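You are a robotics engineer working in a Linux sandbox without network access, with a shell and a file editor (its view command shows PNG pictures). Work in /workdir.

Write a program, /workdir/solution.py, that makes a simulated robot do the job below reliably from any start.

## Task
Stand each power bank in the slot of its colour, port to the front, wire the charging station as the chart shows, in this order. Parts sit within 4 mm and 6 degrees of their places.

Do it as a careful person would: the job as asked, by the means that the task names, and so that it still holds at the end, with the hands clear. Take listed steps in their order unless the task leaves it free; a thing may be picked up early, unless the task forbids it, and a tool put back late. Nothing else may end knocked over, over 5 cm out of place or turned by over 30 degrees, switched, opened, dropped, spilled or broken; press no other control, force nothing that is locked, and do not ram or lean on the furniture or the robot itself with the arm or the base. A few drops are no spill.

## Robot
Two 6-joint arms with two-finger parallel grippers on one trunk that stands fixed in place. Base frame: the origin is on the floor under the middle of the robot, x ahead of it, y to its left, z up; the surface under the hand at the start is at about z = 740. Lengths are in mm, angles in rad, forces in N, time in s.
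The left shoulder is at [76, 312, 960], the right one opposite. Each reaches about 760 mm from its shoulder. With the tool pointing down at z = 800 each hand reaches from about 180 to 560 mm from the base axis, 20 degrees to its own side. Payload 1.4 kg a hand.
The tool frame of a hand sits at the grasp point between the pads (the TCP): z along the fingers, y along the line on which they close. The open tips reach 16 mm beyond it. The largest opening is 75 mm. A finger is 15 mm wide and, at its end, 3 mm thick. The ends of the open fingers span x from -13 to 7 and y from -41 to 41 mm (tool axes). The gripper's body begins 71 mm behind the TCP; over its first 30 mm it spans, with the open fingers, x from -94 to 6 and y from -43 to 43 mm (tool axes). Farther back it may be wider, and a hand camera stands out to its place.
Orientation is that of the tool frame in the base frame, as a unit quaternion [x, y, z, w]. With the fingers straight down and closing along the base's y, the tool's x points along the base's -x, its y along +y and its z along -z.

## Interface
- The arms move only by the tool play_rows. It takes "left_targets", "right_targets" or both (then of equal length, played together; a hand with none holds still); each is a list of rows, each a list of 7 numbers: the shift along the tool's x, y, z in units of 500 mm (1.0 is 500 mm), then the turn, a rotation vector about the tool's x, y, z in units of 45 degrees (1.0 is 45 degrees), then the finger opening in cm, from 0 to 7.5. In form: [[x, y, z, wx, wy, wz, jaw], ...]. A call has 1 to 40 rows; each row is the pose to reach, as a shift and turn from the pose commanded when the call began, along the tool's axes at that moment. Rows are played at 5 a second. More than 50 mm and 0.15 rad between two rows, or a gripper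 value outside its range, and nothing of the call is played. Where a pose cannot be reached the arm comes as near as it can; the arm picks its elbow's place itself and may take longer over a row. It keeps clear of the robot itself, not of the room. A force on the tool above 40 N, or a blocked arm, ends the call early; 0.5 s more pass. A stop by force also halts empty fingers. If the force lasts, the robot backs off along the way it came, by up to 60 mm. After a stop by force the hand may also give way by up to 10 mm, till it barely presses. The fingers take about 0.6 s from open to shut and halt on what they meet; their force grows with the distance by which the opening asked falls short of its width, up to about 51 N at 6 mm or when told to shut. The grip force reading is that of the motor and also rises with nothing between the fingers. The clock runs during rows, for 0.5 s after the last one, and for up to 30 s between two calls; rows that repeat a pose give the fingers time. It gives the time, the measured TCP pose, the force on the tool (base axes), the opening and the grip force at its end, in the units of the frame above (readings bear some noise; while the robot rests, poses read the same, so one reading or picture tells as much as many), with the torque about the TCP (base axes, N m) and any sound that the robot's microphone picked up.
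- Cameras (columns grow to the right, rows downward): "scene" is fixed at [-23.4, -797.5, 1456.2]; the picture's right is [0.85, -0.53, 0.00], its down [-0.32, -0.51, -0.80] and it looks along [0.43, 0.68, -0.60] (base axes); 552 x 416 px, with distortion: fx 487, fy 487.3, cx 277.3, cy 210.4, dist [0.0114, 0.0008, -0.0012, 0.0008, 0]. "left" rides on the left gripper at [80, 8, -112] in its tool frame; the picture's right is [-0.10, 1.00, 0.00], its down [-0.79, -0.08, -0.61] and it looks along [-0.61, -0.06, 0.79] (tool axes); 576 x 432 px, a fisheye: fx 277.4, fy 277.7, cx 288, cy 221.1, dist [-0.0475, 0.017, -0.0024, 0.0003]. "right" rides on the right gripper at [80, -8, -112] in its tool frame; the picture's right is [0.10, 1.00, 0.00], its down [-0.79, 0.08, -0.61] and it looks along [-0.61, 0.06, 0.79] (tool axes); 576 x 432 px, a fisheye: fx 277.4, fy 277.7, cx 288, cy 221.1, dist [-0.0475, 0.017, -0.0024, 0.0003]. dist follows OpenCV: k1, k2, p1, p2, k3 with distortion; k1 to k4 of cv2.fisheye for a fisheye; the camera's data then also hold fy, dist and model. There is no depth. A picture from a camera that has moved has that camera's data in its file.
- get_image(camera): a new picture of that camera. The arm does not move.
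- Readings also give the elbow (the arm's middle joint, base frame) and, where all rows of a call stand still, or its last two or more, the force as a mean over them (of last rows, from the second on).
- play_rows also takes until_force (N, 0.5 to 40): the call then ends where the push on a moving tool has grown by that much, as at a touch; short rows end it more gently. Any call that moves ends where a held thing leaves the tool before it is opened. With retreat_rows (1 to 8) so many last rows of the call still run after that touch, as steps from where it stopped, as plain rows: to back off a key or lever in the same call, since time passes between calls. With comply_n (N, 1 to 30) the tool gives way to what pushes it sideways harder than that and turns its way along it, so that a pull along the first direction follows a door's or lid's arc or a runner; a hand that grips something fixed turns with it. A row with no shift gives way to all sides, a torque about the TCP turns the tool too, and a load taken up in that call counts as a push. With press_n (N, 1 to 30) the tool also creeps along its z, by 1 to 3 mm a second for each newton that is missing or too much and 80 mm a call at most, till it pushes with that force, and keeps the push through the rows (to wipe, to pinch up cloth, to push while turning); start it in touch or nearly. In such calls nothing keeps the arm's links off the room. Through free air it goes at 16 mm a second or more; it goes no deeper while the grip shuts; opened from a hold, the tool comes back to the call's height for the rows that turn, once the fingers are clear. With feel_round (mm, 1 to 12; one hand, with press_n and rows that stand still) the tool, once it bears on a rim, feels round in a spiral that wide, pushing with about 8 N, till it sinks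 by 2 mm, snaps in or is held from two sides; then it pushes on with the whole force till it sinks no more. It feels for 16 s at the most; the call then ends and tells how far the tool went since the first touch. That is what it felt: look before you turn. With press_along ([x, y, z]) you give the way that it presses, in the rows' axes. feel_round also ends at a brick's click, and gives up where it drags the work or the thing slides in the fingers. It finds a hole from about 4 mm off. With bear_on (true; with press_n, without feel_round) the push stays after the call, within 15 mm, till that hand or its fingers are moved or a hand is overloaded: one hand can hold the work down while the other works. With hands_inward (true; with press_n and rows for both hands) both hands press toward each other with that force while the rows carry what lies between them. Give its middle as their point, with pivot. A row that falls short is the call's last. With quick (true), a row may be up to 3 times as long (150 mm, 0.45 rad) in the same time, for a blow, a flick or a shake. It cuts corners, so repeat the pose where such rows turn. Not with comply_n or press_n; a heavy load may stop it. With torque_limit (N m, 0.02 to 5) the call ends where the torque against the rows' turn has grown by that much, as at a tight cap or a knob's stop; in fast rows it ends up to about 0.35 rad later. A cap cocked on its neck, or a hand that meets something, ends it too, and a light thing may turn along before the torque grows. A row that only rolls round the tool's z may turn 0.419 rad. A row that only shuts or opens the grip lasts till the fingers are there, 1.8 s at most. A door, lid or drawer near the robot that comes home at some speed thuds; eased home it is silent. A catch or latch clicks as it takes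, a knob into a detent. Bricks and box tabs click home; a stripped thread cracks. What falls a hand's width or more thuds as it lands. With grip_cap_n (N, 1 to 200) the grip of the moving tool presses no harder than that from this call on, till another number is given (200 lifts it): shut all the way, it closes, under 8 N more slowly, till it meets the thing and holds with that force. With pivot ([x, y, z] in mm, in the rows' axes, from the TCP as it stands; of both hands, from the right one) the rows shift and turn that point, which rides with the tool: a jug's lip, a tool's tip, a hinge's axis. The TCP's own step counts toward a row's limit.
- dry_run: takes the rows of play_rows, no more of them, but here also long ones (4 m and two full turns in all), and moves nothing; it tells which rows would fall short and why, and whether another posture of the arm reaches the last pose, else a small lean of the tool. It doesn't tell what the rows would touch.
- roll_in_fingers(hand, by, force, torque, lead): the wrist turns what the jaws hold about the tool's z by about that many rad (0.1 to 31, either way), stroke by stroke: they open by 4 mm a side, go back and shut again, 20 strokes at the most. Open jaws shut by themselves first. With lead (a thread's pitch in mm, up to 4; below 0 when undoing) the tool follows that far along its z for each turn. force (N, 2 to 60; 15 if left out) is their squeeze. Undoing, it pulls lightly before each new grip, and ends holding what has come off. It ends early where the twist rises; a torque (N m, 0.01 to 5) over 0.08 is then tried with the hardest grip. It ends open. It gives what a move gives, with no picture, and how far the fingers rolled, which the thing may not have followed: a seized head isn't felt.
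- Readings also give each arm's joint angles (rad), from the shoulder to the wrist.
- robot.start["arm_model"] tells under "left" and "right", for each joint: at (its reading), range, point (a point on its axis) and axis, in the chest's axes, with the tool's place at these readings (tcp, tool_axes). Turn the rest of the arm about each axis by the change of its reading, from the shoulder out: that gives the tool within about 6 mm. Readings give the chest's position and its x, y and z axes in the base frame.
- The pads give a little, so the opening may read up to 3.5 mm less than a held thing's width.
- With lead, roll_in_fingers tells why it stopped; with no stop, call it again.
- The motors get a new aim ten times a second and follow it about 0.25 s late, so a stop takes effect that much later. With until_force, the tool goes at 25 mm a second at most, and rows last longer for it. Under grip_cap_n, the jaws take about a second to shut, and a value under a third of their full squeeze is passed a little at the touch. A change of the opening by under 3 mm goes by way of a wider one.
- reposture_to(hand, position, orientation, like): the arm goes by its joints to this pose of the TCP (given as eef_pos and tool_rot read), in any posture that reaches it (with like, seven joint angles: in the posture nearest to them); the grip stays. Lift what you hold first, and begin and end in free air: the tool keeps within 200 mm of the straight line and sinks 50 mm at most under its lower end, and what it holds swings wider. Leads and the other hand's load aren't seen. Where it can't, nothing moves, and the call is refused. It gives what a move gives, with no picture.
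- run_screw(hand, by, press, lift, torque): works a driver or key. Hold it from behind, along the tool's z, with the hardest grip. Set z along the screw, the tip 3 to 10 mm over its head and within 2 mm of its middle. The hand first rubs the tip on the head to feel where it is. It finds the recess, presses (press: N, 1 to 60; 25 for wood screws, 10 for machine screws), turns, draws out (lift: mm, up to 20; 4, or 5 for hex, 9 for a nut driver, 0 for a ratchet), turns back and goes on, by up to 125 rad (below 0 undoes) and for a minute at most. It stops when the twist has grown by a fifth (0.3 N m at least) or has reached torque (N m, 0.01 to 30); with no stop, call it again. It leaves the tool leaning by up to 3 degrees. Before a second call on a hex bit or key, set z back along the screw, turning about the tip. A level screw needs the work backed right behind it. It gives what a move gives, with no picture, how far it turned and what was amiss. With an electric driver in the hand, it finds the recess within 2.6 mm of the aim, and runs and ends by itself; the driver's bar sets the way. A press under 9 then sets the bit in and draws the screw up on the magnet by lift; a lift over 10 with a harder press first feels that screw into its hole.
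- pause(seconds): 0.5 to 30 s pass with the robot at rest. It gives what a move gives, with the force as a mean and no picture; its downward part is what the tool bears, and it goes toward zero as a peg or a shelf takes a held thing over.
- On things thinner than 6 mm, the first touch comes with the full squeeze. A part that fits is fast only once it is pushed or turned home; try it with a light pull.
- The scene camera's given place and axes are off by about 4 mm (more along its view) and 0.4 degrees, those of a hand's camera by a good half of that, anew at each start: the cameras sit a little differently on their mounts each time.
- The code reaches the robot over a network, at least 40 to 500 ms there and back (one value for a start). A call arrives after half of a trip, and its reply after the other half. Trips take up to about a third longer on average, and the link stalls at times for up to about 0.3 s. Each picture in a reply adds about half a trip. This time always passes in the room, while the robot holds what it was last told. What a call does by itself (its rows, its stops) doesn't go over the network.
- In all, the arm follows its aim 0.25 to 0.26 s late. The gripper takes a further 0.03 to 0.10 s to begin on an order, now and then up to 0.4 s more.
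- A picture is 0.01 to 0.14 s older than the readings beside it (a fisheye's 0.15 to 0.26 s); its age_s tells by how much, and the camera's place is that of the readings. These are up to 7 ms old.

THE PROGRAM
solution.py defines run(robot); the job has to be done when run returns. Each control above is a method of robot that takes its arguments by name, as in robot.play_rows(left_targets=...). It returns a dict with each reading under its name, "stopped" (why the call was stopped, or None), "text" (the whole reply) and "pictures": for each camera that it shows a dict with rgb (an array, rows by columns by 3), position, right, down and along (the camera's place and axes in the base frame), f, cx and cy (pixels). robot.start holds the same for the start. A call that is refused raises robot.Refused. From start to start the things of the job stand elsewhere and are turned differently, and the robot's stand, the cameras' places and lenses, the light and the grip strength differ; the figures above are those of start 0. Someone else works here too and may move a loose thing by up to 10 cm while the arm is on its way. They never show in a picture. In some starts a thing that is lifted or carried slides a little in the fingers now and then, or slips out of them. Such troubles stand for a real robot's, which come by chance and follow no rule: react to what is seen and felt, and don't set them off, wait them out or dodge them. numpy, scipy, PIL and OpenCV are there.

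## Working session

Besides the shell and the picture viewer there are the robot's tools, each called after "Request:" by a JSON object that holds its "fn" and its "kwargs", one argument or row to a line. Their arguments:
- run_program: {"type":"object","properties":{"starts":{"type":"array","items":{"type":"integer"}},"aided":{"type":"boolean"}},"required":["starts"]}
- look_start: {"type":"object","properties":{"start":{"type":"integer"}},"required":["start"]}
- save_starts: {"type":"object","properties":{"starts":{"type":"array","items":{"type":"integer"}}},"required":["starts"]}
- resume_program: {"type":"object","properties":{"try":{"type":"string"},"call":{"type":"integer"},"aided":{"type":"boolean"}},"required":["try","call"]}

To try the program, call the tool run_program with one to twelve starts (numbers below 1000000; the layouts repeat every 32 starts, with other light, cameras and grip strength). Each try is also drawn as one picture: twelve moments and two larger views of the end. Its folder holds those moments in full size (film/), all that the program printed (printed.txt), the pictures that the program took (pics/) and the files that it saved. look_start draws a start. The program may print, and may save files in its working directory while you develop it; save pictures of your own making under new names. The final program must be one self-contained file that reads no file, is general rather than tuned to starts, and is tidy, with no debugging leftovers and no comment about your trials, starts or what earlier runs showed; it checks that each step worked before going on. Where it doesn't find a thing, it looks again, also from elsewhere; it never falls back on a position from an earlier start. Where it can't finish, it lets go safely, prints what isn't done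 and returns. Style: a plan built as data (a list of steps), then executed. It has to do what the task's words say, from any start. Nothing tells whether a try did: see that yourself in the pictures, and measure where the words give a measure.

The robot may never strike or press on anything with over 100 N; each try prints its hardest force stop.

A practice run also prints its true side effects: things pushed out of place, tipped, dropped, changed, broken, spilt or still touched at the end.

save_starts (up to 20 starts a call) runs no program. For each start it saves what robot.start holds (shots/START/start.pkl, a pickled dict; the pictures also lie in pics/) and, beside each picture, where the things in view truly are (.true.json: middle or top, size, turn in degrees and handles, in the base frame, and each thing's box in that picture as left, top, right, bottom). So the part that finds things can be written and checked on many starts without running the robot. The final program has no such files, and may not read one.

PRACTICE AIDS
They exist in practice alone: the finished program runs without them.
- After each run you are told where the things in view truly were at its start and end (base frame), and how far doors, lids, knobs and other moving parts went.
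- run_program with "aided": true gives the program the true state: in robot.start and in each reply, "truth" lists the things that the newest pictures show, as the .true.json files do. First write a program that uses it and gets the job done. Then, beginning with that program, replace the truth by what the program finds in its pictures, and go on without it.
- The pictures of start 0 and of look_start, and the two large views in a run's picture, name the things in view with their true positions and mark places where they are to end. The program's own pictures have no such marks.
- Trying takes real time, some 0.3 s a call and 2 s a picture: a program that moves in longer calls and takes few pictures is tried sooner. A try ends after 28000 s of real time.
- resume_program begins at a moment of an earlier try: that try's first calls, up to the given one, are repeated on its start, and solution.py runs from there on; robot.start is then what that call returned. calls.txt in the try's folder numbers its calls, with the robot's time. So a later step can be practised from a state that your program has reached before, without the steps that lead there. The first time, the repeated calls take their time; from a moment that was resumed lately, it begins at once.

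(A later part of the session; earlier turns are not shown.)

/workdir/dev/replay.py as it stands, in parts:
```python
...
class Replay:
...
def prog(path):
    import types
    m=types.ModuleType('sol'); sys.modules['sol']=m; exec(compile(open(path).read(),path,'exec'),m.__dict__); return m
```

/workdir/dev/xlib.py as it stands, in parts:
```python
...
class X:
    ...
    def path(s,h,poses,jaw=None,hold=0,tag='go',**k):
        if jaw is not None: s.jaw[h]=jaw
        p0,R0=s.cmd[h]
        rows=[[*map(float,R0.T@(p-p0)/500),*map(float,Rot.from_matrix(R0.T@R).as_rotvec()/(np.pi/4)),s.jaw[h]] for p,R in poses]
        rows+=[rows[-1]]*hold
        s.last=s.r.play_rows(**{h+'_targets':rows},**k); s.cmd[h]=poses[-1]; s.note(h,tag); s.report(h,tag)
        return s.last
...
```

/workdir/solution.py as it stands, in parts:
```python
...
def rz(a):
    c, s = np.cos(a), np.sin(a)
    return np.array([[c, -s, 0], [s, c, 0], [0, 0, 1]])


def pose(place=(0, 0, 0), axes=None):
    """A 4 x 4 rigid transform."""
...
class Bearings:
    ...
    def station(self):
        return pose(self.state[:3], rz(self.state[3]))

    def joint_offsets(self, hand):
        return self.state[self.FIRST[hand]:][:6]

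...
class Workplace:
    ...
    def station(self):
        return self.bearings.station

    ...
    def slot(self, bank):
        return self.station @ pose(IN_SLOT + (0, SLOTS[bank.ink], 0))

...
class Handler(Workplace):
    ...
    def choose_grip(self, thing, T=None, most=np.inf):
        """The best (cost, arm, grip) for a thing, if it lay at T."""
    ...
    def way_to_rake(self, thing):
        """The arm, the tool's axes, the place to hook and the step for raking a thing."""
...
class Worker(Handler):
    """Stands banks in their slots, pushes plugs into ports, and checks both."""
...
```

```bash
cd /workdir; for d in runs/029_start1015 runs/030_start1047 runs/029_start1047 runs/030_start1015; do [ -f $d/log.txt ] && { echo $d; grep -n "black\|rake\|TROUBLE" $d/log.txt | cut -c1-200 | head -24; }; done; cat src/70_ways.py | head -150
```

```text
runs/029_start1015
13:  15    37    black round plug [ 211.6 -264.     5.1] h80.1 p0.0 r0.0 395 
14:  15    37    black round plug [ 251.9 -269.6    5.1] h80.2 p0.0 r0.0 426 
73: 100   235 TROUBLE in grip : stopped in row 1 (left hand): the force on the tool passed its limit at 40 N (the readings are from after the stop); the commanded pose is now the measured one
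206: 245   632 === connect black round plug hub IN
208: 247   638 found black round plug [ 239.9 -274.1    5.3] h73.6 p0.0 r-0.0 263 turn -74 | no truth
210: 249   642 rake black round plug right [ 10.6   3.9 -11.3] yaw55 lean-35 roll-30 hook 110 step [-121.  -71.    0.]
212: 251   648 lose black round plug [ 138. -307.]
216: 256   663 found black round plug [ 130.3 -330.6    5.2] h65.7 p0.0 r0.0 269 turn -66 | no truth
217: 256   663 found black round plug [ 202.3 -341.7    5.2] h56.0 p0.0 r0.0 326 turn -56 | no truth
219: 258   667 close_on right black round plug [ 641.  -422.5  743.4] yaw36 lean-40 roll-0 open 36 cost 3.4
224: 263   690 lose black round plug [-130. -321.]
230: 270   710 release black round plug [-14.9 -76.1  31.3] h0.0 p-1.0 r0.3
231: 273   715 === connect black round plug supply
233: 275   720 found black round plug [-163.1 -292.     5.2] h-88.8 p-0.0 r-0.0 267 turn 89 | no truth
235: 277   725 close_on right black round plug [ 347.3 -385.3  743.6] yaw-90 lean-33 roll-0 open 25 cost 0.0
244: 286   750 release black round plug [ -12.5 -263.1   30.4] h0.1 p-1.9 r0.1
runs/030_start1047
13:  15    39    black round plug [ 251.2 -269.5    5.1] h80.3 p-0.0 r-0.0 424 
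14:  15    39    black round plug [ 211.  -264.1    5.1] h80.3 p-0.0 r-0.0 392 
209: 259   679 === connect black round plug hub IN
211: 261   684 found black round plug [ 203.6 -266.4    5.2] h80.7 p-0.0 r-0.0 255 turn -81 | no truth
212: 261   684 found black round plug [ 241.7 -272.2    5.2] h80.8 p-0.0 r-0.0 286 turn -81 | true round [759.0, -360.0, 745.0] h82 tilt90 z[740.0, 751.0]
213: 261   684 rake black round plug right [ 11.3  -1.  -11.3] yaw-5 lean-45 roll0 hook 90 step [-120.  -71.    0.]
215: 263   689 lose black round plug [ 135. -310.]
219: 268   705 found black round plug [ 213.7 -318.7    5.1] h63.0 p-0.0 r-0.0 317 turn -63 | no truth
220: 268   705 found black round plug [ 103.3 -323.5    5.1] h91.3 p-0.0 r-0.0 245 turn -91 | no truth
222: 270   709 close_on right black round plug [ 613.6 -415.2  745.5] yaw62 lean-37 roll-6 open 36 cost 4.8
227: 275   732 lose black round plug [-130. -321.]
233: 282   754 release black round plug [-14.  -77.   31.6] h-0.1 p-0.7 r0.2
234: 285   759 === connect black round plug supply
236: 287   763 found black round plug [-163.3 -293.5    5.1] h-89.7 p0.0 r0.0 273 turn 90 | no truth
238: 289   770 close_on right black round plug [ 347.2 -388.2  743.9] yaw-90 lean-33 roll0 open 25 cost 0.0
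251: 303   808 release black round plug [ -11.9 -260.9   30.3] h-0.1 p-1.4 r0.1
273: 330   880 === PULLED black round plug supply
274: 330   880 release black round plug [ -55.6 -260.5   19.6] h-0.7 p4.1 r0.4
299: 353   937 lose black round plug [ -73. -262.]
300: 353   937 === connect black round plug supply
302: 355   941 found black round plug [ -52.  -257.8    5.1] h-24.5 p-0.0 r-0.0 285 turn 24 | no truth
304: 357   946 close_on right black round plug [ 458.4 -348.2  743.2] yaw-25 lean-33 roll-0 open 25 cost 0.0
314: 369   974 release black round plug [ -12.5 -261.2   30.7] h0.1 p-1.0 r-0.0
# ---------------------------------------------------------------- keeping clear, and ways to grip

ROBOT_BODY = np.array([[(-200, -430, 500), (163, 430, 915)], [(-60, 230, 900), (125, 370, 1080)],
                       [(-60, -370, 900), (125, -230, 1080)]], float)
HALF_TURN = pose(axes=rz(np.pi))
REGRIP = 6.0                    # what a grip costs more if the thing must be set down again


class Room:
    """Boxes that the hand keeps clear of: a list of (pose, boxes in that frame)."""

    def __init__(self, groups):
        self.groups = []
        for T, boxes in groups:
            self.add(T, boxes)

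    def add(self, T, boxes):
        self.groups.append((inv(T), boxes.mean(1), (boxes[:, 1] - boxes[:, 0]) / 2))

    def clearance(self, T, balls):
        points, least = apply(T, balls[:, :3]), np.inf
        for into, middles, halves in self.groups:
            beyond = np.abs(apply(into, points)[:, None] - middles) - halves
            distance = np.linalg.norm(np.maximum(beyond, 0), axis=2) + np.minimum(beyond.max(2), 0)
            least = min(least, (distance.min(1, initial=np.inf) - balls[:, 3]).min())
        return least


def over_table(T, balls):
    return (apply(T, balls[:, :3])[:, 2] - balls[:, 3]).min() - TABLE


def thing_balls(thing, T=np.eye(4)):
    """Points on a thing, in the frame that its pose T is given in."""
    points = np.concatenate([grid(*[np.linspace(a, b, 2 + int((b - a) / 15)) for a, b in box.T])
                             for box in thing.shape.boxes[:2]])
    return np.c_[apply(T, points), np.zeros(len(points))]


def bearing(arm, point):
    return np.arctan2(*(point - SHOULDERS[arm.hand])[1::-1])


def leant(arm, T, most=60):
    """Joint angles for the tool at T, leant outward about its fingertips as far as that needs; or None."""
    tip = apply(T, FINGERTIP)
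    out = rz(bearing(arm, tip))
    for lean in range(0, most + 1, 10):
        axes = out @ ry(-lean * DEG) @ out.T @ T[:3, :3]
        q = arm.joints_for(pose(tip - axes @ FINGERTIP, axes))
        if q is not None:
            return q
    return None


def raised(arm, q, height):
    """A posture with the fingers so much higher, leant outward and drawn in as far as that needs."""
    T, out = lifted(arm.tool_at(q), height), rz(q[0])
    for lean, inward in sorted(grid(np.arange(0, 61, 10), np.arange(-40, 201, 20)),
                               key=lambda pair: pair[0] + abs(pair[1])):
        found = arm.joints_for(pose(T[:3, 3] - inward * out[:, 0], out @ ry(-lean * DEG) @ out.T @ T[:3, :3]))
        if found is not None:
            return found
    return q


def swing(postures, step=40):
    """Joint angles from one posture to the next, gentle at the end."""
    path = []
    for a, b in zip(postures, postures[1:]):
        count = int(max(np.linalg.norm((b - a) * LEVERS), 330 * np.abs(b - a).max()) / step) + 1
        path.extend(np.linspace(a, b, count + 1)[1:])
    before = path[-2] if len(path) > 1 else postures[0]
    return path[:-1] + [before + (path[-1] - before) * part for part in (0.6, 0.9, 1.0)]


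def viewpoint(target, yaw, lean, distance):
    """A pose of the tool from which its camera has a free view of the target."""
    axes = tool_axes(yaw, lean)
    return pose(target - axes @ (EYE + distance * np.array([-0.3, 0, 0.954])), axes)


def upright(thing, T=None):
    """A frame on the thing with z as near to up as may be and y across it, and its size in that frame."""
    T = thing.pose if T is None else T
    turn = max(ON_EDGE + FLAT + ON_END * thing.is_bank,
               key=lambda one: T[2, :3] @ one[:, 2] * (1 if thing.is_bank else 1 + 0.6 * abs(one[2, 2])))
    return T @ pose(axes=turn), thing.size @ np.abs(turn).round()


def slant(frame):
    """By how many degrees a frame is rolled about its x, in steps of ten."""
    return round(np.arctan2(frame[2, 1], frame[2, 2]) / DEG, -1)


def has_fallen(thing, T=None):
    T = thing.pose if T is None else T
    return thing.is_bank and T is not None and T[2, 2] < np.abs(T[2, :2]).max()


def merit(axes):
    """How near a bank that is turned so has come to standing: 2 upright, 1 on its end, else 0."""
    return 2 * (axes[2, 2] > 0.7) + (abs(axes[2, 0]) > 0.7)


def best_stance(thing, hold):
    """The best way to turn a held thing for setting it down, with the hand still above it.

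    A bank that lay flat or upside down comes to stand on its end, and from there upright. A plug that is held
    by its broad sides is tilted, one way and then the other, so that it drops flat.
    """
    stances = ON_EDGE * int(abs(hold[1, 1]) > 0.7)
    if thing.is_bank:
        stances = sorted(stances + ON_END + FLAT, key=merit, reverse=True)
    else:
        stances += [rx(roll * DEG) for roll in (-40, 40, -140, 140)[::(-1) ** len(thing.tries)]]
    return min(stances, key=lambda stance: max(stance[2] @ hold[2, :3], -0.54 if thing.is_bank else -0.4))


def levelled(thing, T, eye=None):
    """A pose made level if it nearly is; and moved along the line of sight from `eye` to rest on the table."""
    frame, size = upright(thing, T)
    above, place = frame[2, 3] - TABLE - size[2] / 2, frame[:3, 3]
    if frame[2, 2] < np.cos((9 if above < 4 else 5) * DEG):
        return T
    if eye is not None and above < 4:
        place = place - (place - eye) * above / (place - eye)[2]
    return pose(place, rz(heading(frame))) @ inv(frame) @ T


def squared(hold):
    """How a thing lies in the hand once the pads have shut on it, if it lay at `hold` before."""
    k = 1 + np.abs(hold[1, 1:3]).argmax()
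    turn = Rotation.align_vectors([[0, np.sign(hold[1, k]), 0]], [hold[:3, k]])[0].as_matrix()
    return pose(hold[:3, 3] * [1, 0, 1], turn @ hold[:3, :3])


def excess(thing, hold, opening):
    """How much wider the shut fingers stand than they should on a thing that lies in them so."""
    return opening + 1 - np.abs(hold[1, :3]) @ thing.size


def gripped(thing, hold, opening):
    """How a thing that lay at `hold` is held at this opening: a flat plug may also be held by two corners."""
    holds = [squared(hold)]
    if thing.kind in ("large", "small"):
        broad = min(holds[0], holds[0] @ pose(axes=FLAT[0]), key=lambda one: abs(one[1, 2]))
        holds = [broad @ pose(axes=rx(roll * DEG)) for roll in (0, 35, -35, 90, -90)]
    return min(holds, key=lambda one: abs(excess(thing, one, opening)) + np.linalg.norm(offset(one, hold)[3:]) / 4)
```

```bash
cd /workdir && cat src/80_job.py
```

```text
# ---------------------------------------------------------------- looking and moving about

PARKED = {"left": np.array([25, -12, 95, 72, 0, 0]) * DEG, "right": np.array([-25, -12, 95, 72, 0, 0]) * DEG}
FIRST_VIEWS = [(30, 40, -15, 25, 350), (20, 150, -60, 25, 330), (20, 260, 0, 10, 320)]   # x, y, yaw, lean, range
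SEARCH_SPOTS = np.r_[grid([-120], [-480, -300, -120, 60, 240, 420]), grid([50, 230], [-480, 420]),
                     [(230, 250), (150, -330), (150, 0)]]
LEVELS = [70, 100, 140, 190, 260, 330]      # heights at which the fingertips may travel
ROLLS = (-4, -2, 0, 2, 4)                   # degrees by which a camera may be rolled from its reckoning
CELL = 4.0


class Workplace:
    """The two arms, the station, and what is known of the loose things."""

    def __init__(self, robot):
        self.link, self.bearings = Link(robot), Bearings()
        self.arms = {hand: Arm(self.link, hand, self.bearings) for hand in SHOULDERS}
        self.banks = {ink: Thing("bank", ink) for ink in SLOTS}
        self.leads = {ink: [Thing("large", ink), Thing("small", ink)] for ink in LEAST_INK}
        self.leads["dark"] = [Thing("round", "dark"), Thing("round", "dark")]
        self.cells = np.stack(np.meshgrid(*[np.arange(*span, CELL) for span in TABLE_TOP.T], [0], indexing="ij"),
                              -1)[:, :, 0]
        self.bare = np.zeros(self.cells.shape[:2], bool)        # where the table was last seen empty
        self.last_places = {}                                   # about where things are whose pose is lost
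        self.station_known = self.surveyed = False
        self.chart = pose((200, 0, 0))                          # in the station's frame
        self.active = None

    @property
    def station(self):
        return self.bearings.station

    def things(self):
        return list(self.banks.values()) + [plug for lead in self.leads.values() for plug in lead]

    def partner(self, plug):
        return next(other for other in self.leads[plug.ink] if other is not plug)

    def slot(self, bank):
        return self.station @ pose(IN_SLOT + (0, SLOTS[bank.ink], 0))

    def place_of(self, thing):
        return self.last_places.get(thing) if thing.pose is None else thing.pose[:3, 3]

    def lose(self, thing, place):
        """Notes that a thing now lies somewhere near this place."""
        thing.pose, thing.silhouettes, self.last_places[thing] = None, [], np.r_[place[:2], TABLE]

    def port_y(self, port):
        if port in HUB_PORTS:
            return HUB_PORTS[port][1]
        return OTHER_PORTS[port] if port in OTHER_PORTS else SLOTS[port.split()[0]]

    def mouth(self, port):
        """A frame in the mouth of a port, with x pointing into it."""
        if port.endswith("bank"):
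            return self.banks[port.split()[0]].pose @ pose(BANK_PORT)
        return self.station @ pose((0, self.port_y(port), PORT_HEIGHT))

    def home(self, thing):
        return self.slot(thing) if thing.is_bank else self.mouth(thing.port) @ pose((-thing.size[0] / 2, 0, 0))

    def local(self, point):
        return apply(inv(self.station), point)

    def standing(self, *ignored):
        """The things that stand in the way: banks, and plugs that are in their ports."""
        held = [arm.held for arm in self.arms.values()]
        return [thing for thing in self.things() if thing.pose is not None and (thing.is_bank or thing.placed)
                and thing not in ignored and thing not in held]

    def obstacles(self, *ignored):
        """What stands on the table, as (pose, boxes in that frame)."""
        chart = self.station @ self.chart
        return [(self.station, STATION.boxes), (chart @ CHART_LEAN, CHART_BOARD), (chart, CHART_FOOT)] \
            + [(thing.pose, thing.shape.boxes[:3]) for thing in self.standing(*ignored)]

    def room(self, *ignored):
        known = self.obstacles(*ignored) + [(self.station, np.r_[RACK, WALL])] if self.station_known else []
        return Room([(np.eye(4), ROBOT_BODY)] + known)

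    def is_bare(self, points):
        cells = np.round((self.local(points)[:, :2] - TABLE_TOP[0]) / CELL).astype(int)
        return ((cells >= 0) & (cells < self.bare.shape)).all() and self.bare[cells[:, 0], cells[:, 1]].all()

    # ---- moving

    def balls(self, arm, opening=None):
        opening = max(arm.jaw, arm.opening) if opening is None else opening
        if arm.held is None:
            return hand_balls(opening)
        return np.r_[hand_balls(arm.opening), thing_balls(arm.held, arm.hold)]

    def use(self, arm):
        """Gets the other arm out of the way."""
        if self.active not in (None, arm):
            self.move(self.active, PARKED[self.active.hand], rest=0)
        self.active = arm

    def move(self, arm, q, jaw=None, rest=3, height=0):
        """Takes the arm through free air to these joint angles, by the lowest clear way above `height`."""
        room, balls, start = self.room(), self.balls(arm, max(arm.jaw, jaw or 0)), arm.joints

        def gap(posture):
            T = arm.tool_at(posture)
            return min(room.clearance(T, balls), over_table(T, balls))

        def tip(posture):
            return apply(arm.tool_at(posture), FINGERTIP)

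        def wanted(posture):
            return min(25, *[least + 0.35 * np.hypot(*(tip(posture) - place)[:2]) for place, least in ends])

        def climb(posture, level):
            rise = TABLE + level - tip(posture)[2]
            return [posture] + [raised(arm, posture, part) for part in np.arange(rise, 5, -90)[::-1]]

        ends = [(tip(end), gap(end) - 3) for end in (start, q)]
        tethered = arm.held is not None and not arm.held.is_bank and self.partner(arm.held).placed
        ways = []
        for level in [height] + [level for level in LEVELS[:3 if tethered else None] if level > height]:
            path = swing(climb(start, level) + climb(q, level)[::-1])
            gaps = np.array([gap(posture) for posture in path])
            shortfall = max(0, ([wanted(posture) for posture in path] - gaps).max())
            if gaps.min() > min(6, ends[0][1], ends[1][1]) - 4:
                ways.append((shortfall ** 2 / 10 + level / 30, path))
            if ways and shortfall < 3:
                break
        if not ways:
            raise Trouble(f"no clear way for the {arm.hand} arm")
        arm.follow(min(ways, key=lambda way: way[0])[1], rest, jaw)
        if rest and apart(arm.tool, arm.tool_at(q)) > 30:
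            arm.play([arm.joints])
            raise Trouble(f"the {arm.hand} arm was held up")

    def park(self):
        for arm in self.arms.values():
            try:
                self.move(arm, PARKED[arm.hand])
            except Trouble:
                arm.take_aim(PARKED[arm.hand])

    def go(self, arm, T, **options):
        q = arm.reach(T)
        self.use(arm)
        self.move(arm, q, **options)

    # ---- looking

    def look(self, arm):
        """Takes a picture, and takes fresh bearings from the station if it shows."""
        picture = Picture(self.link.call("get_image", camera=arm.hand)["pictures"][arm.hand])
        if arm.mount is None:
            self.find_fingers(arm, picture)
        for part in hand_parts(arm.opening):
            picture.cover(apply(inv(arm.mount), part), 1)
        view = View(picture, arm.camera)
        if self.sight_station(arm, view):
            view.station = self.station
        view.camera = arm.camera
        if not self.bearings.is_unsure(arm):
            points = apply(self.station, self.cells)
            pixels = view.pixels(points)
            seen = picture.shows(pixels) & (np.linalg.norm(points - view.camera[:3, 3], axis=-1) < 450)
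            self.bare[seen] = picture.nearest(ndimage.binary_erosion(view.masks["bare"]), pixels[seen])
        return view

    def find_fingers(self, arm, picture):
        """Finds how the camera really sits on the hand."""
        given, shape = inv(picture.camera) @ arm.read_pose, finger_shape(arm.opening)
        fit = fit_shape(picture, shape, best_swing(picture, shape, given, 12), spread(2.5, 0.3),
                        (6, 4, 3, 2, 2), given)
        if fit.share < 0.7:
            raise Trouble(f"the {arm.hand} fingers don't show well")
        arm.mount = inv(fit.pose)

    def sight_station(self, arm, view):
        """Fits the station and the banks in its slots to a view, and corrects the bearings by it."""
        banks = [bank for bank in self.banks.values() if bank.placed]
        shape = station_shape(*[(bank.ink, round(self.local(bank.pose[:3, 3])[1], 1)) for bank in banks])
        hidden = np.zeros(view.picture.clear.shape, bool)
        for thing in self.standing(*banks):
            hidden |= view.outline_of(thing.pose, thing.shape.boxes, 2)
        if arm.held is not None:
            hidden |= view.outline_of(arm.tool @ arm.hold, arm.held.shape.boxes, 2)
        fit, before = next(self.station_fits(arm, view, view.picture.without(hidden), shape), None), self.station
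        if fit is None:
            return False
        self.bearings.correct(arm, fit)
        self.station_known = True
        for thing in self.things():
            if thing.pose is not None:
                thing.pose = self.station @ inv(before) @ thing.pose
        return True

    def station_fits(self, arm, view, picture, shape):
        """Good fits of the station: near where it's expected, or else anywhere, with the wrist some degrees off."""
        expected, doubt = inv(arm.camera) @ self.station, 9 * self.bearings.doubt(arm) + spread(2, 0.5)
        unsure = self.bearings.is_unsure(arm)
        for reach in (0, 15) if self.station_known else ():
            seen = best_swing(picture, shape, expected, reach, ROLLS) if reach else expected
            fit = fit_shape(picture, shape, seen, doubt, (6, 4, 2, 2), expected)
            if fit.share > (0.8 if unsure else 0.55) and fit.found > 40:
                yield fit
        for pitch in (0, -4, 4, -8, 8, -12, 12) if unsure else ():
            view.camera = arm.tool_at(arm.joints + np.array([0, 0, 0, pitch, 0, 0]) * DEG) @ arm.mount
            seen = best_swing(picture, shape, inv(view.camera) @ spot_station(view), 25, ROLLS)
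            fit = fit_shape(picture, shape, seen, spread(30, 6), (20, 16, 12, 9, 6, 4, 3, 2, 2))
            if fit.share > 0.65 and fit.found > 120:
                yield fit

    def survey(self):
        """Shows both cameras the station from several sides, and notes the things that they see."""
        views = []
        for arm in self.arms.values():
            arm.take_aim(PARKED[arm.hand])
        for hand, side in (("right", -1), ("left", 1)):
            for x, y, yaw, lean, distance in FIRST_VIEWS:
                try:
                    self.go(self.arms[hand], viewpoint(apply(self.station, (x, side * y, 0)), side * yaw * DEG,
                                                       lean * DEG, distance), jaw=WIDE_OPEN)
                    views.append(self.look(self.arms[hand]))
                except Trouble:
                    continue
        views = [view for view in views if view.station is not None]
        if len(views) < 3 or any(arm.mount is None for arm in self.arms.values()):
            raise Trouble("the station wasn't found")
        for view in views:
            view.camera, view.station = self.station @ inv(view.station) @ view.camera, self.station
        self.chart = inv(self.station) @ spot_chart(views, self.station)
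        for view in views:
            for things in [[bank] for bank in self.banks.values()] + list(self.leads.values()):
                self.spot(view, things, farthest=480)
        self.surveyed = True

    def look_from(self, poses, point, ignored=(), elbow=STRETCHED):
        """Takes a picture from the first of these (arm, tool pose) that has a free view of the point.

        Poses with less than this angle at the elbow come last.
        """
        room, balls, blocking = self.room(), hand_balls(WIDE_OPEN), self.room(*ignored)
        poses = [(arm, T, q) for arm, T in poses if (q := arm.joints_for(T, 2 * DEG)) is not None]
        for arm, T, _ in sorted(poses, key=lambda one: one[2][2] < elbow):
            ray = np.c_[np.linspace(point, apply(T, EYE), 16)[1:], np.zeros(15)]
            if over_table(T, balls) > 30 and room.clearance(T, balls) > 20 and blocking.clearance(np.eye(4), ray) > 3:
                with contextlib.suppress(Trouble):
                    self.go(arm, T, jaw=WIDE_OPEN)
                    return self.look(arm)
        return None

    def look_at(self, point, distance=230, turn=0, ignored=(), steep=False):
        """Brings the nearer camera to where it sees this point well, and takes a picture."""
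        ways = sorted(grid([0, 60, 120], [-5, 10, 25, 40][not steep:], [0, -30, 30, -60, 60]),
                      key=lambda way: way[0] / 3 + way[1] + abs(way[2] - turn))
        return self.look_from(
            ((arm, viewpoint(point, bearing(arm, point) / 2 + yaw * DEG, lean * DEG, distance + farther))
             for arm in self.nearest_arms(point) for farther, lean, yaw in ways),
            point, ignored, 0 if steep else STRETCHED)

    def look_for_port(self, bank):
        """Looks at one end of a bank, to tell which of them has the port."""
        ways = sorted(grid([0, 1], [0, -20, 20, -40, 40], [30, 40, 20], [210, 270]),
                      key=lambda way: abs(way[1]) + abs(way[2] - 30) + way[3] / 4)
        middle = bank.pose[:3, 3]
        for skipped in range(2):
            poses = [(arm, viewpoint(apply(bank.pose, BANK_PORT * (1 - 2 * back)),
                                     heading(bank.pose) + (180 * back + yaw) * DEG, lean * DEG, distance))
                     for back, yaw, lean, distance in ways[24 * skipped:] for arm in self.nearest_arms(middle)]
            view = self.look_from(poses, middle, [bank])
            if view is None or not self.spot(view, [bank]) or bank.port_seen:
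                return

    def look_at_side(self, bank):
        """Looks at a broad side of a bank, to tell by its lettering which way up it is."""
        middle = bank.pose[:3, 3]
        view = self.look_from(
            ((arm, viewpoint(middle, heading(bank.pose) + (side + yaw) * DEG, lean * DEG, 240))
             for yaw, lean, side in grid([0, -25, 25], [28, 38], [90, -90]) for arm in self.nearest_arms(middle)),
            middle, [bank])
        if view is not None:
            self.spot(view, [bank])

    def nearest_arms(self, point):
        return sorted(self.arms.values(), key=lambda arm: np.linalg.norm(point - SHOULDERS[arm.hand])
                      - 90 * (arm is self.active))

    def hidden(self, view, wanted):
        """The part of a picture that the station, the chart or other things fill."""
        hidden = view.outline_of(self.station, GAPS if wanted[0].ink == "dark" else [], 2)
        if not wanted[0].is_bank:
            hidden |= view.off_table(self.station)
        for T, boxes in self.obstacles(*wanted):
            hidden |= view.outline_of(T, boxes, 8 if boxes is CHART_BOARD else 2)
        return hidden

    def fit_bank(self, view, bank, hidden):
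        """The best fit of a bank: on the table, in its slot, or else, by the latest views, lying anyhow."""
        fits = [spot_bank(view, bank, hidden)]
        if bank.pose is not None and apart(bank.pose, self.slot(bank)) < 25:
            fits.append(spot_slotted(view, bank, [bank.pose, self.slot(bank) @ pose((0, 0, 4), ry(5 * DEG))]))
        fits = sorted(filter(None, fits), key=lambda fit: -fit.share)
        if bank.tries and not (fits and fits[0].share > 0.88):
            alike = view.outline_of(self.station, STATION.boxes[STATION.box_inks == INKS.index(bank.ink)], 2) \
                | view.outline_of(self.station @ self.chart @ CHART_LEAN, CHART_BOARD, 8)
            silhouette = Silhouette(view, bank.ink, hidden, alike)
            if len(silhouette.rays) > 30:
                bank.silhouettes = bank.silhouettes[-2:] + [silhouette]
                fits.insert(0, spot_tumbled(bank.silhouettes, bank.shape, fits))
        return next(filter(None, fits), None)

    def spot(self, view, things, farthest=np.inf):
        """Looks for a bank, or for the loose plugs of a lead, in a view. Returns those that it saw.

        With `farthest`, only a sighting that is nearer than that and than the last one counts.
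        """
        hidden = self.hidden(view, things)
        if things[0].is_bank:
            fit = self.fit_bank(view, things[0], hidden)
            sightings = [] if fit is None else [("bank", fit)]
        else:
            sightings = spot_plugs(view, sorted({plug.kind for plug in things}), things[0].ink, hidden)
        seen = []
        for kind, fit in sightings:
            distance, place = apart(fit.pose, view.camera), apply(inv(self.station), fit.pose[:3, 3])
            alike = [thing for thing in things if thing.kind == kind and thing not in seen]
            if not alike or (np.abs(place[:2] - TABLE_TOP.mean(0)) > np.ptp(TABLE_TOP, axis=0) / 2 + 10).any():
                continue
            thing = min(alike, key=lambda one: 25 if one.pose is None else apart(one.pose, fit.pose))
            if distance < farthest and (farthest == np.inf or thing.pose is None or distance < thing.range):
                thing.pose = self.facing(view, thing, levelled(thing, fit.pose, view.camera[:3, 3]))
                thing.range = distance
                seen.append(thing)
        return seen

    def facing(self, view, thing, T):
        """Of the poses in which a bank has the same outline, the one that suits its port and its lettering."""
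        if not thing.is_bank:
            return T

        def likeness(A, B):
            return np.trace(A[:3, :3].T @ B[:3, :3])

        alike = [T @ turn @ pose(axes=roll) for turn in (np.eye(4), HALF_TURN) for roll in ON_EDGE]
        same = thing.pose is not None and apart(T, thing.pose) < 25 \
            and max(likeness(one, thing.pose) for one in alike) > 2.5
        T = max(alike, key=lambda one: likeness(one, thing.pose if same else self.station))
        thing.port_seen &= bool(same)
        if thing.tries and is_upside_down(view, T):
            T = T @ pose(axes=ON_EDGE[1])
        for one in (T, T @ HALF_TURN):
            port = spot_port(view, thing.ink, one)
            if port is not None and not 0.5 * PLAIN_PORT < port[0] < 1.5 * PLAIN_PORT:
                thing.port_seen = True
                return one if port[0] > PLAIN_PORT else one @ HALF_TURN
        return T

    def spot_at(self, place, things, distance, turn):
        view = self.look_at(place, distance, turn, things)
        return [] if view is None else self.spot(view, things)

    def find(self, wanted, turn=0):
        """Looks closely at a bank or at loose plugs of a lead; searches the table if they aren't there.

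        Returns those of the wanted things that it saw.
        """
        first = wanted[0]
        known = [self.place_of(thing) for thing in wanted if self.place_of(thing) is not None]
        if not first.is_bank and self.partner(first).placed:
            known.append(self.partner(first).pose[:3, 3] * [1, 1, 0] + TABLE * UP - 90 * self.station[:3, 0])
        spots = sorted(apply(self.station, np.c_[SEARCH_SPOTS, np.zeros(len(SEARCH_SPOTS))]),
                       key=lambda spot: np.linalg.norm(spot - (known + [self.station[:3, 3]])[0]))
        looks = [(place, 230 if first.pose is not None else 280, turn) for place in known[:1]]
        looks += [(place, 300, turn + 40) for place in known]
        for place, distance, yaw in looks + [(spot, 300, yaw) for yaw in (turn, -50) for spot in spots]:
            seen = self.spot_at(place, wanted, distance, yaw)
            if seen and all(one.range > 330 or has_fallen(one) or len(one.silhouettes) == 1 for one in seen):
                seen = self.spot_at(min(seen, key=wanted.index).pose[:3, 3], wanted, 230, yaw - 45) or seen
            if seen:
                return seen
        raise Trouble(f"the {first} wasn't found")
```

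```bash
cd /workdir && cat dev/replay.py; ls dev; cat src/50_arm.py | sed -n 1,260p
```

```text
# replays a recorded run through a program file:  from replay import *; g=prog(path); r=Replay('9'); g['_run'](r)
from pv import *
class Done(BaseException): pass
class Replay:
    class Refused(Exception): pass
    def __init__(s,a,stop=None,check=True): s.R=recs(a); s.start=dec(s.R[0][2]); s.n=0; s.stop=stop; s.check=check
    def __getattr__(s,name):
        def call(**k):
            s.n+=1
            if s.n>=len(s.R) or (s.stop and s.n>s.stop): raise Done
            n,k0,r=s.R[s.n]
            if n!=name: print('DIVERGED at',s.n,n,name); raise Done
            if isinstance(r,str): raise s.Refused(r)
            return dec(r)
        return call
def prog(path):
    import types
    m=types.ModuleType('sol'); sys.modules['sol']=m; exec(compile(open(path).read(),path,'exec'),m.__dict__); return m
ba.py
ba2.py
ba3.py
bf.py
bf2.py
bf3.py
bf4.py
cal.py
cal2.py
cam.py
ch.py
ch2.py
ch3.py
ch4.py
coll.py
cv.py
e1.py
e2.py
e3.py
e4.py
e5.py
ed.py
el.py
ends.py
fake.py
far.py
fing.py
fr.py
fr2.py
fr3.py
fr4.py
hb.py
hb2.py
hp.py
jt.py
kf.py
kf2.py
lay.py
lg.sh
ov.py
pv.py
reach.py
reach2.py
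reach3.py
reach4.py
reach5.py
reach6.py
rec.py
replay.py
roll.py
sc.py
snap.py
st.py
sv.py
t1.py
t10.py
t11.py
t12.py
t13.py
t14.py
t15.py
t16.py
t17.py
t18.py
t19.py
t2.py
t21.py
t22.py
t23.py
t3.py
t4.py
t5.py
t6.py
t7.py
t8.py
t9.py
top.py
views.py
vw.py
x1.py
x2.py
x20.py
x21.py
x22.py
x23.py
x3.py
x4.py
xlib.py
# ---------------------------------------------------------------- the arms

SHOULDERS = {"left": np.array([60.0, 300, 960]), "right": np.array([60.0, -300, 960])}
UPPER_ARM, FOREARM, WRIST, HAND = 264.0, np.array([245.0, 0, 60]), 74.0, np.array([44, 0, 166.3])
FOREARM_LENGTH, FOREARM_BEND = np.linalg.norm(FOREARM), np.arctan2(FOREARM[2], FOREARM[0])
LOWEST = np.array([-100, -70, 24, -83, -83, -113]) * DEG
HIGHEST = np.array([100, 100, 165, 83, 83, 113]) * DEG
STRETCHED = 48 * DEG            # with less at the elbow an arm aims badly and misreads forces
STIFFNESS = np.array([80, 80, 80, 10, 10, 10]) * 1000.0             # N mm a radian
FRICTION = np.array([0.43, 0.5, 0.66, 1.08, 1.05, 0.83]) * DEG      # how far a joint trails its aim
LOAD_FRICTION = np.array([0, 0.13, 0.08, 0.3, 0, 0]) * DEG / 1000   # and how much more for a N mm of load
DROOP = np.array([0, 0.03, 0.03, 0.07, 0, 0]) * DEG / 1000          # how far its motor gives way to that load
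BANK_WEIGHT = 1.9
WIND_UP = np.array([1.0, 1.5, 1.5, 2.0, 2.0, 2.0]) * DEG            # travel that surely breaks it loose
FLEX = np.array([0.36, 0.07, 0.04, 0.04, 0.12, 0.08])               # a link trails its motor by this part
SAG = np.array([0, 0.1, 0, 0.35, 0, 0]) * DEG / 1000                # a link sags this much for a N mm
OFFSETS = np.array([0.4, 0.6, 0.5, 3.5, 1.5, 2.5]) * DEG            # how far a joint's reading is commonly off
ZERO_POSTURE = np.array([0, 30, 90, 60, 0, 0]) * DEG                # here the tool's place reads true all the same
LEVERS = np.array([450, 450, 380, 260, 180, 50])                    # from each joint to the fingertips


def chain(hand, q):
    """For six joint angles: a point on each axis, the axes, and the tool's pose."""
    turn = rz(q[0])
    shoulder = SHOULDERS[hand] + 20 * turn[:, 0]
    elbow = shoulder + turn @ ry(q[1]) @ (UPPER_ARM * UP)
    wrist = elbow + turn @ ry(q[1] + q[2] - np.pi / 2) @ FOREARM
    pitched = turn @ ry(q[1] + q[2] + q[3] - np.pi)
    swung = pitched @ rx(q[4])
    swivel = wrist - WRIST * pitched[:, 2]
    axes = swung @ rz(q[5]) @ FINGERS_DOWN
    return (np.array([SHOULDERS[hand], shoulder, elbow, wrist, swivel, swivel]),
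            np.array([UP, turn[:, 1], turn[:, 1], turn[:, 1], pitched[:, 0], swung[:, 2]]),
            pose(swivel + axes @ HAND, axes))


def bend(out, up):
    """Shoulder and elbow angles that put the wrist so far out and up, or None."""
    cosine = (out ** 2 + up ** 2 - UPPER_ARM ** 2 - FOREARM_LENGTH ** 2) / (2 * UPPER_ARM * FOREARM_LENGTH)
    if abs(cosine) > 1:
        return None
    elbow = np.arccos(cosine)
    inner = np.arctan2(FOREARM_LENGTH * np.sin(elbow), UPPER_ARM + FOREARM_LENGTH * cosine)
    return np.arctan2(out, up) - inner, elbow + FOREARM_BEND


def joints_of(hand, T):
    """The six joint angles for a pose of the tool, or None."""
    swivel = T[:3, 3] - T[:3, :3] @ HAND - SHOULDERS[hand]
    turn = np.arctan2(swivel[1], swivel[0])
    M = rz(-turn) @ T[:3, :3] @ FINGERS_DOWN
    pitch = np.arctan2(M[0, 2], M[2, 2])
    angles = bend(np.hypot(*swivel[:2]) - 20 + WRIST * np.sin(pitch), swivel[2] + WRIST * np.cos(pitch))
    if angles is None:
        return None
    return np.array([turn, *angles, pitch + np.pi - sum(angles),
                     np.arcsin(np.clip(-M[1, 2], -1, 1)), np.arctan2(M[1, 0], M[1, 1])])


def twists(hand, q):
    """How the tool moves for a small turn of each joint: one step in the base frame to a column."""
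    points, axes, _ = chain(hand, q)
    return np.c_[np.cross(points, axes), axes].T


def loads(hand, q):
    """The torques that the arm's weight puts on its joints."""
    points, axes, tool = chain(hand, q)
    weights = np.array([14, 10, 4.4, 9.8])
    middles = np.r_[(points[1:4] + points[2:5]) / 2, [apply(tool, [-40, 0, -110])]]
    torques = np.zeros(6)
    for j in (1, 2, 3):
        torques[j] = weights[j - 1:] @ (middles[j - 1:] - points[j]) @ [axes[j, 1], -axes[j, 0], 0]
    return torques


class Trouble(Exception):
    """A step went wrong; it may be tried again."""


class Link:
    """The robot, with its latest readings and the sounds that it has heard."""

    def __init__(self, robot):
        self.robot, self.reply, self.sounds, self.arms = robot, robot.start, set(), []

    def call(self, control, **arguments):
        try:
            reply = getattr(self.robot, control)(**arguments)
        except self.robot.Refused as refusal:
            raise Trouble(f"{control} was refused: {refusal}") from refusal
        self.sounds |= set(re.findall("[a-z]+", str(reply.get("heard"))))
        if control != "get_image":
            self.reply = reply
        return reply

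    def heard(self, sound):
        """Tells if this sound has come since it was last asked for."""
        came = sound in self.sounds
        self.sounds.discard(sound)
        return came


class Bearings:
    """A Kalman filter for where the station stands and how far each arm's readings are off.

    Its state: the station's x, y, z and heading; then, for each arm, six joint offsets, a step
    from the reckoned tool frame to the real one, and a shift of the whole arm.
    """
    FIRST = {"left": 4, "right": 19}

    def __init__(self):
        self.state = np.r_[AHEAD, np.zeros(31)]
        self.covariance = np.diag(np.r_[100, 150, 1.0, 10 * DEG, np.zeros(30)] ** 2)
        doubts = np.diag(np.r_[OFFSETS, np.repeat([1.0, 0.6 * DEG, 1.5], 3)] ** 2)
        for hand, first in self.FIRST.items():
            points, axes, tool = chain(hand, ZERO_POSTURE)
            own, ties = slice(first, first + 15), np.eye(15)
            ties[12:, :6] = -np.cross(axes, tool[:3, 3] - points).T
            self.state[own][12:] = ties[12:, :6] @ (SAG * loads(hand, ZERO_POSTURE))
            self.covariance[own, own] = ties @ doubts @ ties.T

    @property
    def station(self):
        return pose(self.state[:3], rz(self.state[3]))

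    def joint_offsets(self, hand):
        return self.state[self.FIRST[hand]:][:6]

    def hand_offset(self, hand):
        return nudge(self.state[self.FIRST[hand]:][6:12])

    def arm_shift(self, hand):
        return self.state[self.FIRST[hand]:][12:15]

    def loosen(self, hand, travel):
        """The offsets change a little as the joints travel."""
        joints = self.FIRST[hand] + np.arange(6)
        self.covariance[joints, joints] += (0.04 * DEG) ** 2 + (0.1 * DEG) ** 2 * min(travel, 1.5)

    def slope(self, arm):
        """How the station, as this arm's camera sees it, moves with the state."""
        H, first = np.zeros((6, len(self.state))), self.FIRST[arm.hand]
        back = adjoint(inv(self.station))
        H[:3, :3], H[5, 3] = self.station[:3, :3].T, 1
        H[:, first:first + 6] = -back @ adjoint(pose(self.arm_shift(arm.hand))) \
            @ twists(arm.hand, arm.bent(arm.joints))
        H[:, first + 6:first + 12] = -back @ adjoint(arm.tool)
        H[:, first + 12:first + 15] = -back[:, :3]
        return H

    def doubt(self, arm):
        H = self.slope(arm)
        return H @ self.covariance @ H.T

    def is_unsure(self, arm):
        return np.sqrt(np.trace(self.doubt(arm)[:3, :3])) > 12

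    def correct(self, arm, fit):
        """Takes in a fit of the station to a picture of this arm's camera."""
        noise = np.linalg.inv(0.5 * fit.information + np.linalg.inv(spread(40, 10))) + spread(0.15, 0.04)
        before = self.state.copy()
        for _ in range(3):
            H = self.slope(arm)
            miss = offset(inv(arm.camera) @ self.station, fit.pose) + H @ (self.state - before)
            gain = self.covariance @ H.T @ np.linalg.inv(H @ self.covariance @ H.T + noise)
            self.state = before + gain @ miss
        self.covariance = self.covariance - gain @ H @ self.covariance
        self.covariance = (self.covariance + self.covariance.T) / 2


class Arm:
    """Drives one arm by its joints, with their friction and their offsets made up for."""

    def __init__(self, link, hand, bearings):
        self.link, self.hand, self.bearings = link, hand, bearings
        link.arms.append(self)
        self.aim = self.motors
        self.jaw = min(self.opening, WIDE_OPEN)
        self.learnt = np.zeros((2, 6))                  # more of a lead for each joint, going down and up
        self.mount = None                               # the camera in the tool's frame
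        self.held = None                                # the thing in the fingers
        self.hold = None                                # and its pose in the tool's frame

    # ---- what the readings tell

    def reading(self, name):
        return self.link.reply[f"{self.hand}_{name}"]

    @property
    def read_pose(self):
        axes = Rotation.from_quat(self.reading("tool_rot")).as_matrix()
        return pose(self.reading("eef_pos"), axes)

    @property
    def opening(self):
        return self.reading("opening")

    @property
    def motors(self):
        """The joint readings, refined by that of the tool's place, which has more digits."""
        read, side = self.reading("joint angles"), 1 if self.hand == "right" else -1
        q = np.array([side * read[0], read[1], read[3], read[4], side * (np.pi / 2 - read[5]), -side * read[6]])
        points, axes, tool = chain(self.hand, q)
        J = np.cross(axes, tool[:3, 3] - points).T
        miss = self.reading("eef_pos") - tool[:3, 3]
        return q + J.T @ np.linalg.solve(J @ J.T + 100.0 ** 2 * np.eye(3), miss)

    @property
    def joints(self):
        motors = self.motors
        return motors - FLEX * (self.aim - motors)

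    def bent(self, q):
        return q + self.bearings.joint_offsets(self.hand) + SAG * loads(self.hand, q)

    def tool_at(self, q):
        return shifted(chain(self.hand, self.bent(q))[2] @ self.bearings.hand_offset(self.hand),
                       self.bearings.arm_shift(self.hand))

    @property
    def tool(self):
        return self.tool_at(self.joints)

    @property
    def camera(self):
        return self.tool @ self.mount

    def joints_for(self, T, spare=0.0):
        """The joint angles that bring the real tool to T, or None if it is out of reach."""
        q = joints_of(self.hand, shifted(T, -self.bearings.arm_shift(self.hand))
                      @ inv(self.bearings.hand_offset(self.hand)))
        if q is None:
            return None
        q = q - self.bearings.joint_offsets(self.hand)
        if (q < LOWEST + spare).any() or (q > HIGHEST - spare).any():
            return None
        return q - SAG * loads(self.hand, q)

    # ---- motion

    def take_aim(self, q):
        """Sets the commanded pose afresh, to that of these joint angles."""
        T, side = chain(self.hand, q)[2], 1 if self.hand == "right" else -1
        like = [side * q[0], q[1], 0, q[2], q[3], np.pi / 2 - side * q[4], -side * q[5]]
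        try:
            self.link.call("reposture_to", hand=self.hand, position=T[:3, 3].tolist(),
                           orientation=Rotation.from_matrix(T[:3, :3]).as_quat().tolist(),
                           like=[float(a) for a in like])
            self.aim = np.array(q)
        except Trouble:
            self.aim = self.motors

    def play(self, aims, rest=0, jaw=None):
        """Commands these joint angles, one set to a row, and then rests for so many rows."""
        self.jaw = self.jaw if jaw is None else min(jaw, WIDE_OPEN)
        steps, before = [], self.aim
        for aim in aims:
            step = offset(chain(self.hand, before)[2], chain(self.hand, aim)[2])
            count = int(max(np.linalg.norm(step[:3]) / 42, np.linalg.norm(step[3:]) / 0.13)) + 1
```

```bash
cd /workdir && sed -n 150,220p src/70_ways.py; cat dev/t23.py | head -40; cat build.sh; cat dev/fake.py | head -30
```

```text
@dataclass
class Grip:
    """A way to take a thing: the tool's pose in the thing's upright frame, and the opening beforehand."""
    tool: np.ndarray
    opening: float
    spare: float                # room between each open finger and the thing
    cost: float


def fingers_on(point, axes, opening):
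    """The tool's pose with the fingertips' middle over a point and their lowest corner level with it."""
    corners = grid([FINGER[0, 1], FINGER_BACK], [-opening / 2 - 3, opening / 2 + 3], [0]) @ axes.T
    return pose(point - corners[:, 2].min() * UP - axes @ FINGERTIP, axes)


@functools.cache
def plug_grips(rolled, *size):
    """The grips on a plug that lies rolled by so many degrees; the hand rolls with it."""
    grips, lying = [], rx(rolled * DEG)
    for back, skew, lean, roll, spare in grid([0, 1], [0, -15, 15, -30, 30], [33, 28, 40, 20, 0, -20, -35, 45],
                                              [0, -7, 7], [7, 4]):
        axes = rx((np.clip(rolled, -40, 40) + roll) * DEG) @ tool_axes((180 * back + skew) * DEG, lean * DEG)
        opening = (2 * spare + size[1] + 12 * abs(np.sin(skew * DEG))) / np.cos(skew * DEG)
        tool = fingers_on(np.array([-1.0, 0, -np.abs(lying[2]) @ size / 2]), axes, opening)
        tool = shifted(tool, [0, -apply(tool, FINGERTIP)[2] * axes[2, 1] / axes[1, 1], 0])
        cost = 1.5 * back + abs(skew) / 10 + abs(roll) / 4 + abs(lean - 33) / 20 \
            + abs(spare - (4 if abs(rolled) > 20 else 7)) / 2
        grips.append(Grip(pose(axes=lying.T) @ tool, opening, spare, cost))
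    return sorted(grips, key=lambda grip: grip.cost)


@functools.cache
def bank_grips(fallen, *size):
    """A fallen bank is best gripped with a strong lean: it can then be given a quarter turn."""
    leans = {43: 0, 50: 0, 37: 1, -43: 1, 20: 1, 0: 1} if fallen else {15: 0, 0: 0.75, 30: 0.75, 42: 1.35, -15: 1.5}
    grips = []
    for back, lean, along, gap, skew, roll, shallow in grid([0, 1], list(leans), [0, -15, 15, -30, 30], [24, 16, 10],
                                                            [0, -15, 15, -30, 30], [0, -10, 10, -20, 20],
                                                            [0, 6][:1 + (size[2] == BANK[1])]):
        axes = rx(roll * DEG) @ tool_axes((180 * back + skew) * DEG, lean * DEG)
        tip = np.array([along, 0.0, size[2] / 2 - max(18, 0.36 * size[2]) + shallow])
        opening = size[1] + gap + 0.5 * abs(skew) + 0.3 * abs(roll)
        cost = leans[lean] + (along / 15) ** 2 + (24 - gap) / 8 + abs(skew) / 3 + abs(roll) / 2 + shallow / 3
        if opening <= WIDE_OPEN and abs(along) < 0.4 * size[0]:
            grips.append(Grip(pose(tip - axes @ FINGERTIP, axes), opening, gap / 2, cost))
    return sorted(grips, key=lambda grip: grip.cost)


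# lettering reader on recorded views
from cv import *
m=prog('/workdir/solution.py')
for a in sys.argv[2:]:
    out=[]
    for v in cviews(m,a,lambda n,d:d['held'] is None and n<int(sys.argv[1])):
        for ink in m.SLOTS:
            b=m.Thing('bank',ink); f=m.spot_bank(v,b,v.outline_of(v.W,m.STATION.boxes,2))
            if f is None or f.share<0.7: continue
            m.DBG.clear(); r=m.is_upside_down(v,f.pose),m.is_upside_down(v,f.pose@m.pose(axes=m.rx(np.pi)))
            if m.DBG: out.append(f"{v.n}{ink[0]}{'F' if m.has_fallen(b,f.pose) else ''} {m.DBG[0][0]:.2f}/{m.DBG[0][1]:.2f} {'DOWN' if r[0] else 'up' if r[1] else '??'}")
    print(a,'; '.join(out))
#!/bin/bash
# build.sh            -> final solution.py
# build.sh dev [x.py] -> with recorder (and an experiment that replaces run)
cd /workdir
if [ "$1" = dev ]; then shift; cat src/*.py "$@" dev/rec.py > solution.py; else cat src/*.py > solution.py; fi
python3 -m py_compile solution.py && rm -rf __pycache__
# offline smoke test: replays the first picture(s) only; checks syntax/paths of survey
```

```bash
cd /workdir && cat > dev/m1.py <<'EOF'
# margin of grips / rakes for far plugs, under random arm offsets
import sys,time,pickle; sys.path.insert(0,'/workdir/dev')
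from replay import *
m=prog('/workdir/solution.py'); np.set_printoptions(precision=1,suppress=True)
DEG=m.DEG
r=Replay('30_1047')
def fresh(sx,sy,rng):
    w=m.Worker(r); w.station_known=w.surveyed=True
    b=w.bearings; b.state=b.state+rng.multivariate_normal(np.zeros(34),b.covariance); b.state[:4]=sx,sy,740,0
    w.chart=m.pose((240,3,0),m.rz(0*DEG))
    for bk in w.banks.values(): bk.pose=w.slot(bk); bk.placed=True
    return w
if __name__=='__main__':
  rng=np.random.default_rng(1)
  for i in range(int(sys.argv[1])):
    w=fresh(510,-90,rng); out=[]
    a,b=w.leads['dark']; d=np.r_[rng.normal(0,3,2),0]
    a.pose=w.station@m.pose(np.r_[205,-266,5.2]+d,m.rz(81*DEG)); b.pose=w.station@m.pose(np.r_[243,-272,5.2]+d,m.rz(81*DEG))
    for p in (a,b):
        p.port='hub IN'; t=time.time(); g=w.choose_grip(p)[0]; p.tries.append(p.pose[:3,3])
        try: arm,axes,hook,step=w.way_to_rake(p); k=f'rake {hook} {step}'
        except m.Trouble: k='NO RAKE'
        out.append(f'grip {g:.1f} {k} {time.time()-t:.1f}s')
    print(w.bearings.joint_offsets('right')/DEG,' | '.join(out),flush=True)
EOF
timeout 500 python3 dev/m1.py 16
```

```text
[-0.6 -0.  -0.  -4.2  1.  -0.6] grip inf NO RAKE 2.7s | grip inf NO RAKE 2.0s
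[ 0.1  0.8 -0.1  0.5 -1.9 -1. ] grip inf rake 90 [-120.   -72.1    0. ] 0.9s | grip inf NO RAKE 2.1s
[ 0.   0.1  0.3  3.  -2.6  0.4] grip inf rake 65 [-120.   -72.1    0. ] 0.0s | grip inf NO RAKE 2.5s
[-0.3 -0.2  0.6  0.2  0.7 -6.9] grip inf rake 65 [-120.   -72.1    0. ] 0.8s | grip inf NO RAKE 2.4s
[-0.1  0.4 -0.3  1.6 -1.2 -1.2] grip inf rake 110 [-138.3   21.9    0. ] 1.2s | grip inf NO RAKE 2.4s
[-0.2  0.2 -0.5 11.  -2.3 -1.5] grip 8.6 rake 65 [-120.   -72.1    0. ] 0.1s | grip inf rake 110 [-73.5  40.7   0. ] 0.9s
[ 0.6  0.1  0.5 -0.9  0.9  0.3] grip inf rake 90 [-120.   -72.1    0. ] 1.0s | grip inf NO RAKE 2.5s
[-0.2 -0.4  1.  -3.1  0.2 -2.3] grip inf rake 110 [-120.   -72.1    0. ] 0.9s | grip inf NO RAKE 2.1s
[ 0.9 -0.4 -0.1  3.9 -0.2 -0.8] grip inf rake 65 [-120.   -72.1    0. ] 0.1s | grip inf rake 90 [-120.   -72.1    0. ] 0.8s
[-0.3  0.1 -0.3 -0.7  2.6  1.6] grip inf rake 90 [-120.   -72.1    0. ] 0.9s | grip inf NO RAKE 2.1s
[-0.1  0.7  0.2 -0.6  1.6 -2.3] grip inf rake 65 [-120.   -72.1    0. ] 0.1s | grip inf NO RAKE 2.3s
[-0.6 -0.6 -0.7  3.6  0.8  3.1] grip inf rake 65 [-120.   -72.1    0. ] 0.9s | grip inf NO RAKE 2.5s
[-0.   0.9  0.1 -3.  -1.2 -1.9] grip inf rake 90 [-120.   -72.1    0. ] 0.8s | grip inf NO RAKE 2.1s
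[-0.1 -0.   0.1 -2.9 -3.8 -4.5] grip inf rake 110 [-120.   -72.1    0. ] 0.3s | grip inf NO RAKE 2.0s
[-0.5  1.  -0.4  3.5  1.1 -2.7] grip inf rake 90 [-138.3   21.9    0. ] 1.0s | grip inf NO RAKE 2.4s
[ 0.1  0.5  0.7  1.8  1.  -2.9] grip inf rake 65 [-120.   -72.1    0. ] 0.0s | grip inf NO RAKE 2.5s
```

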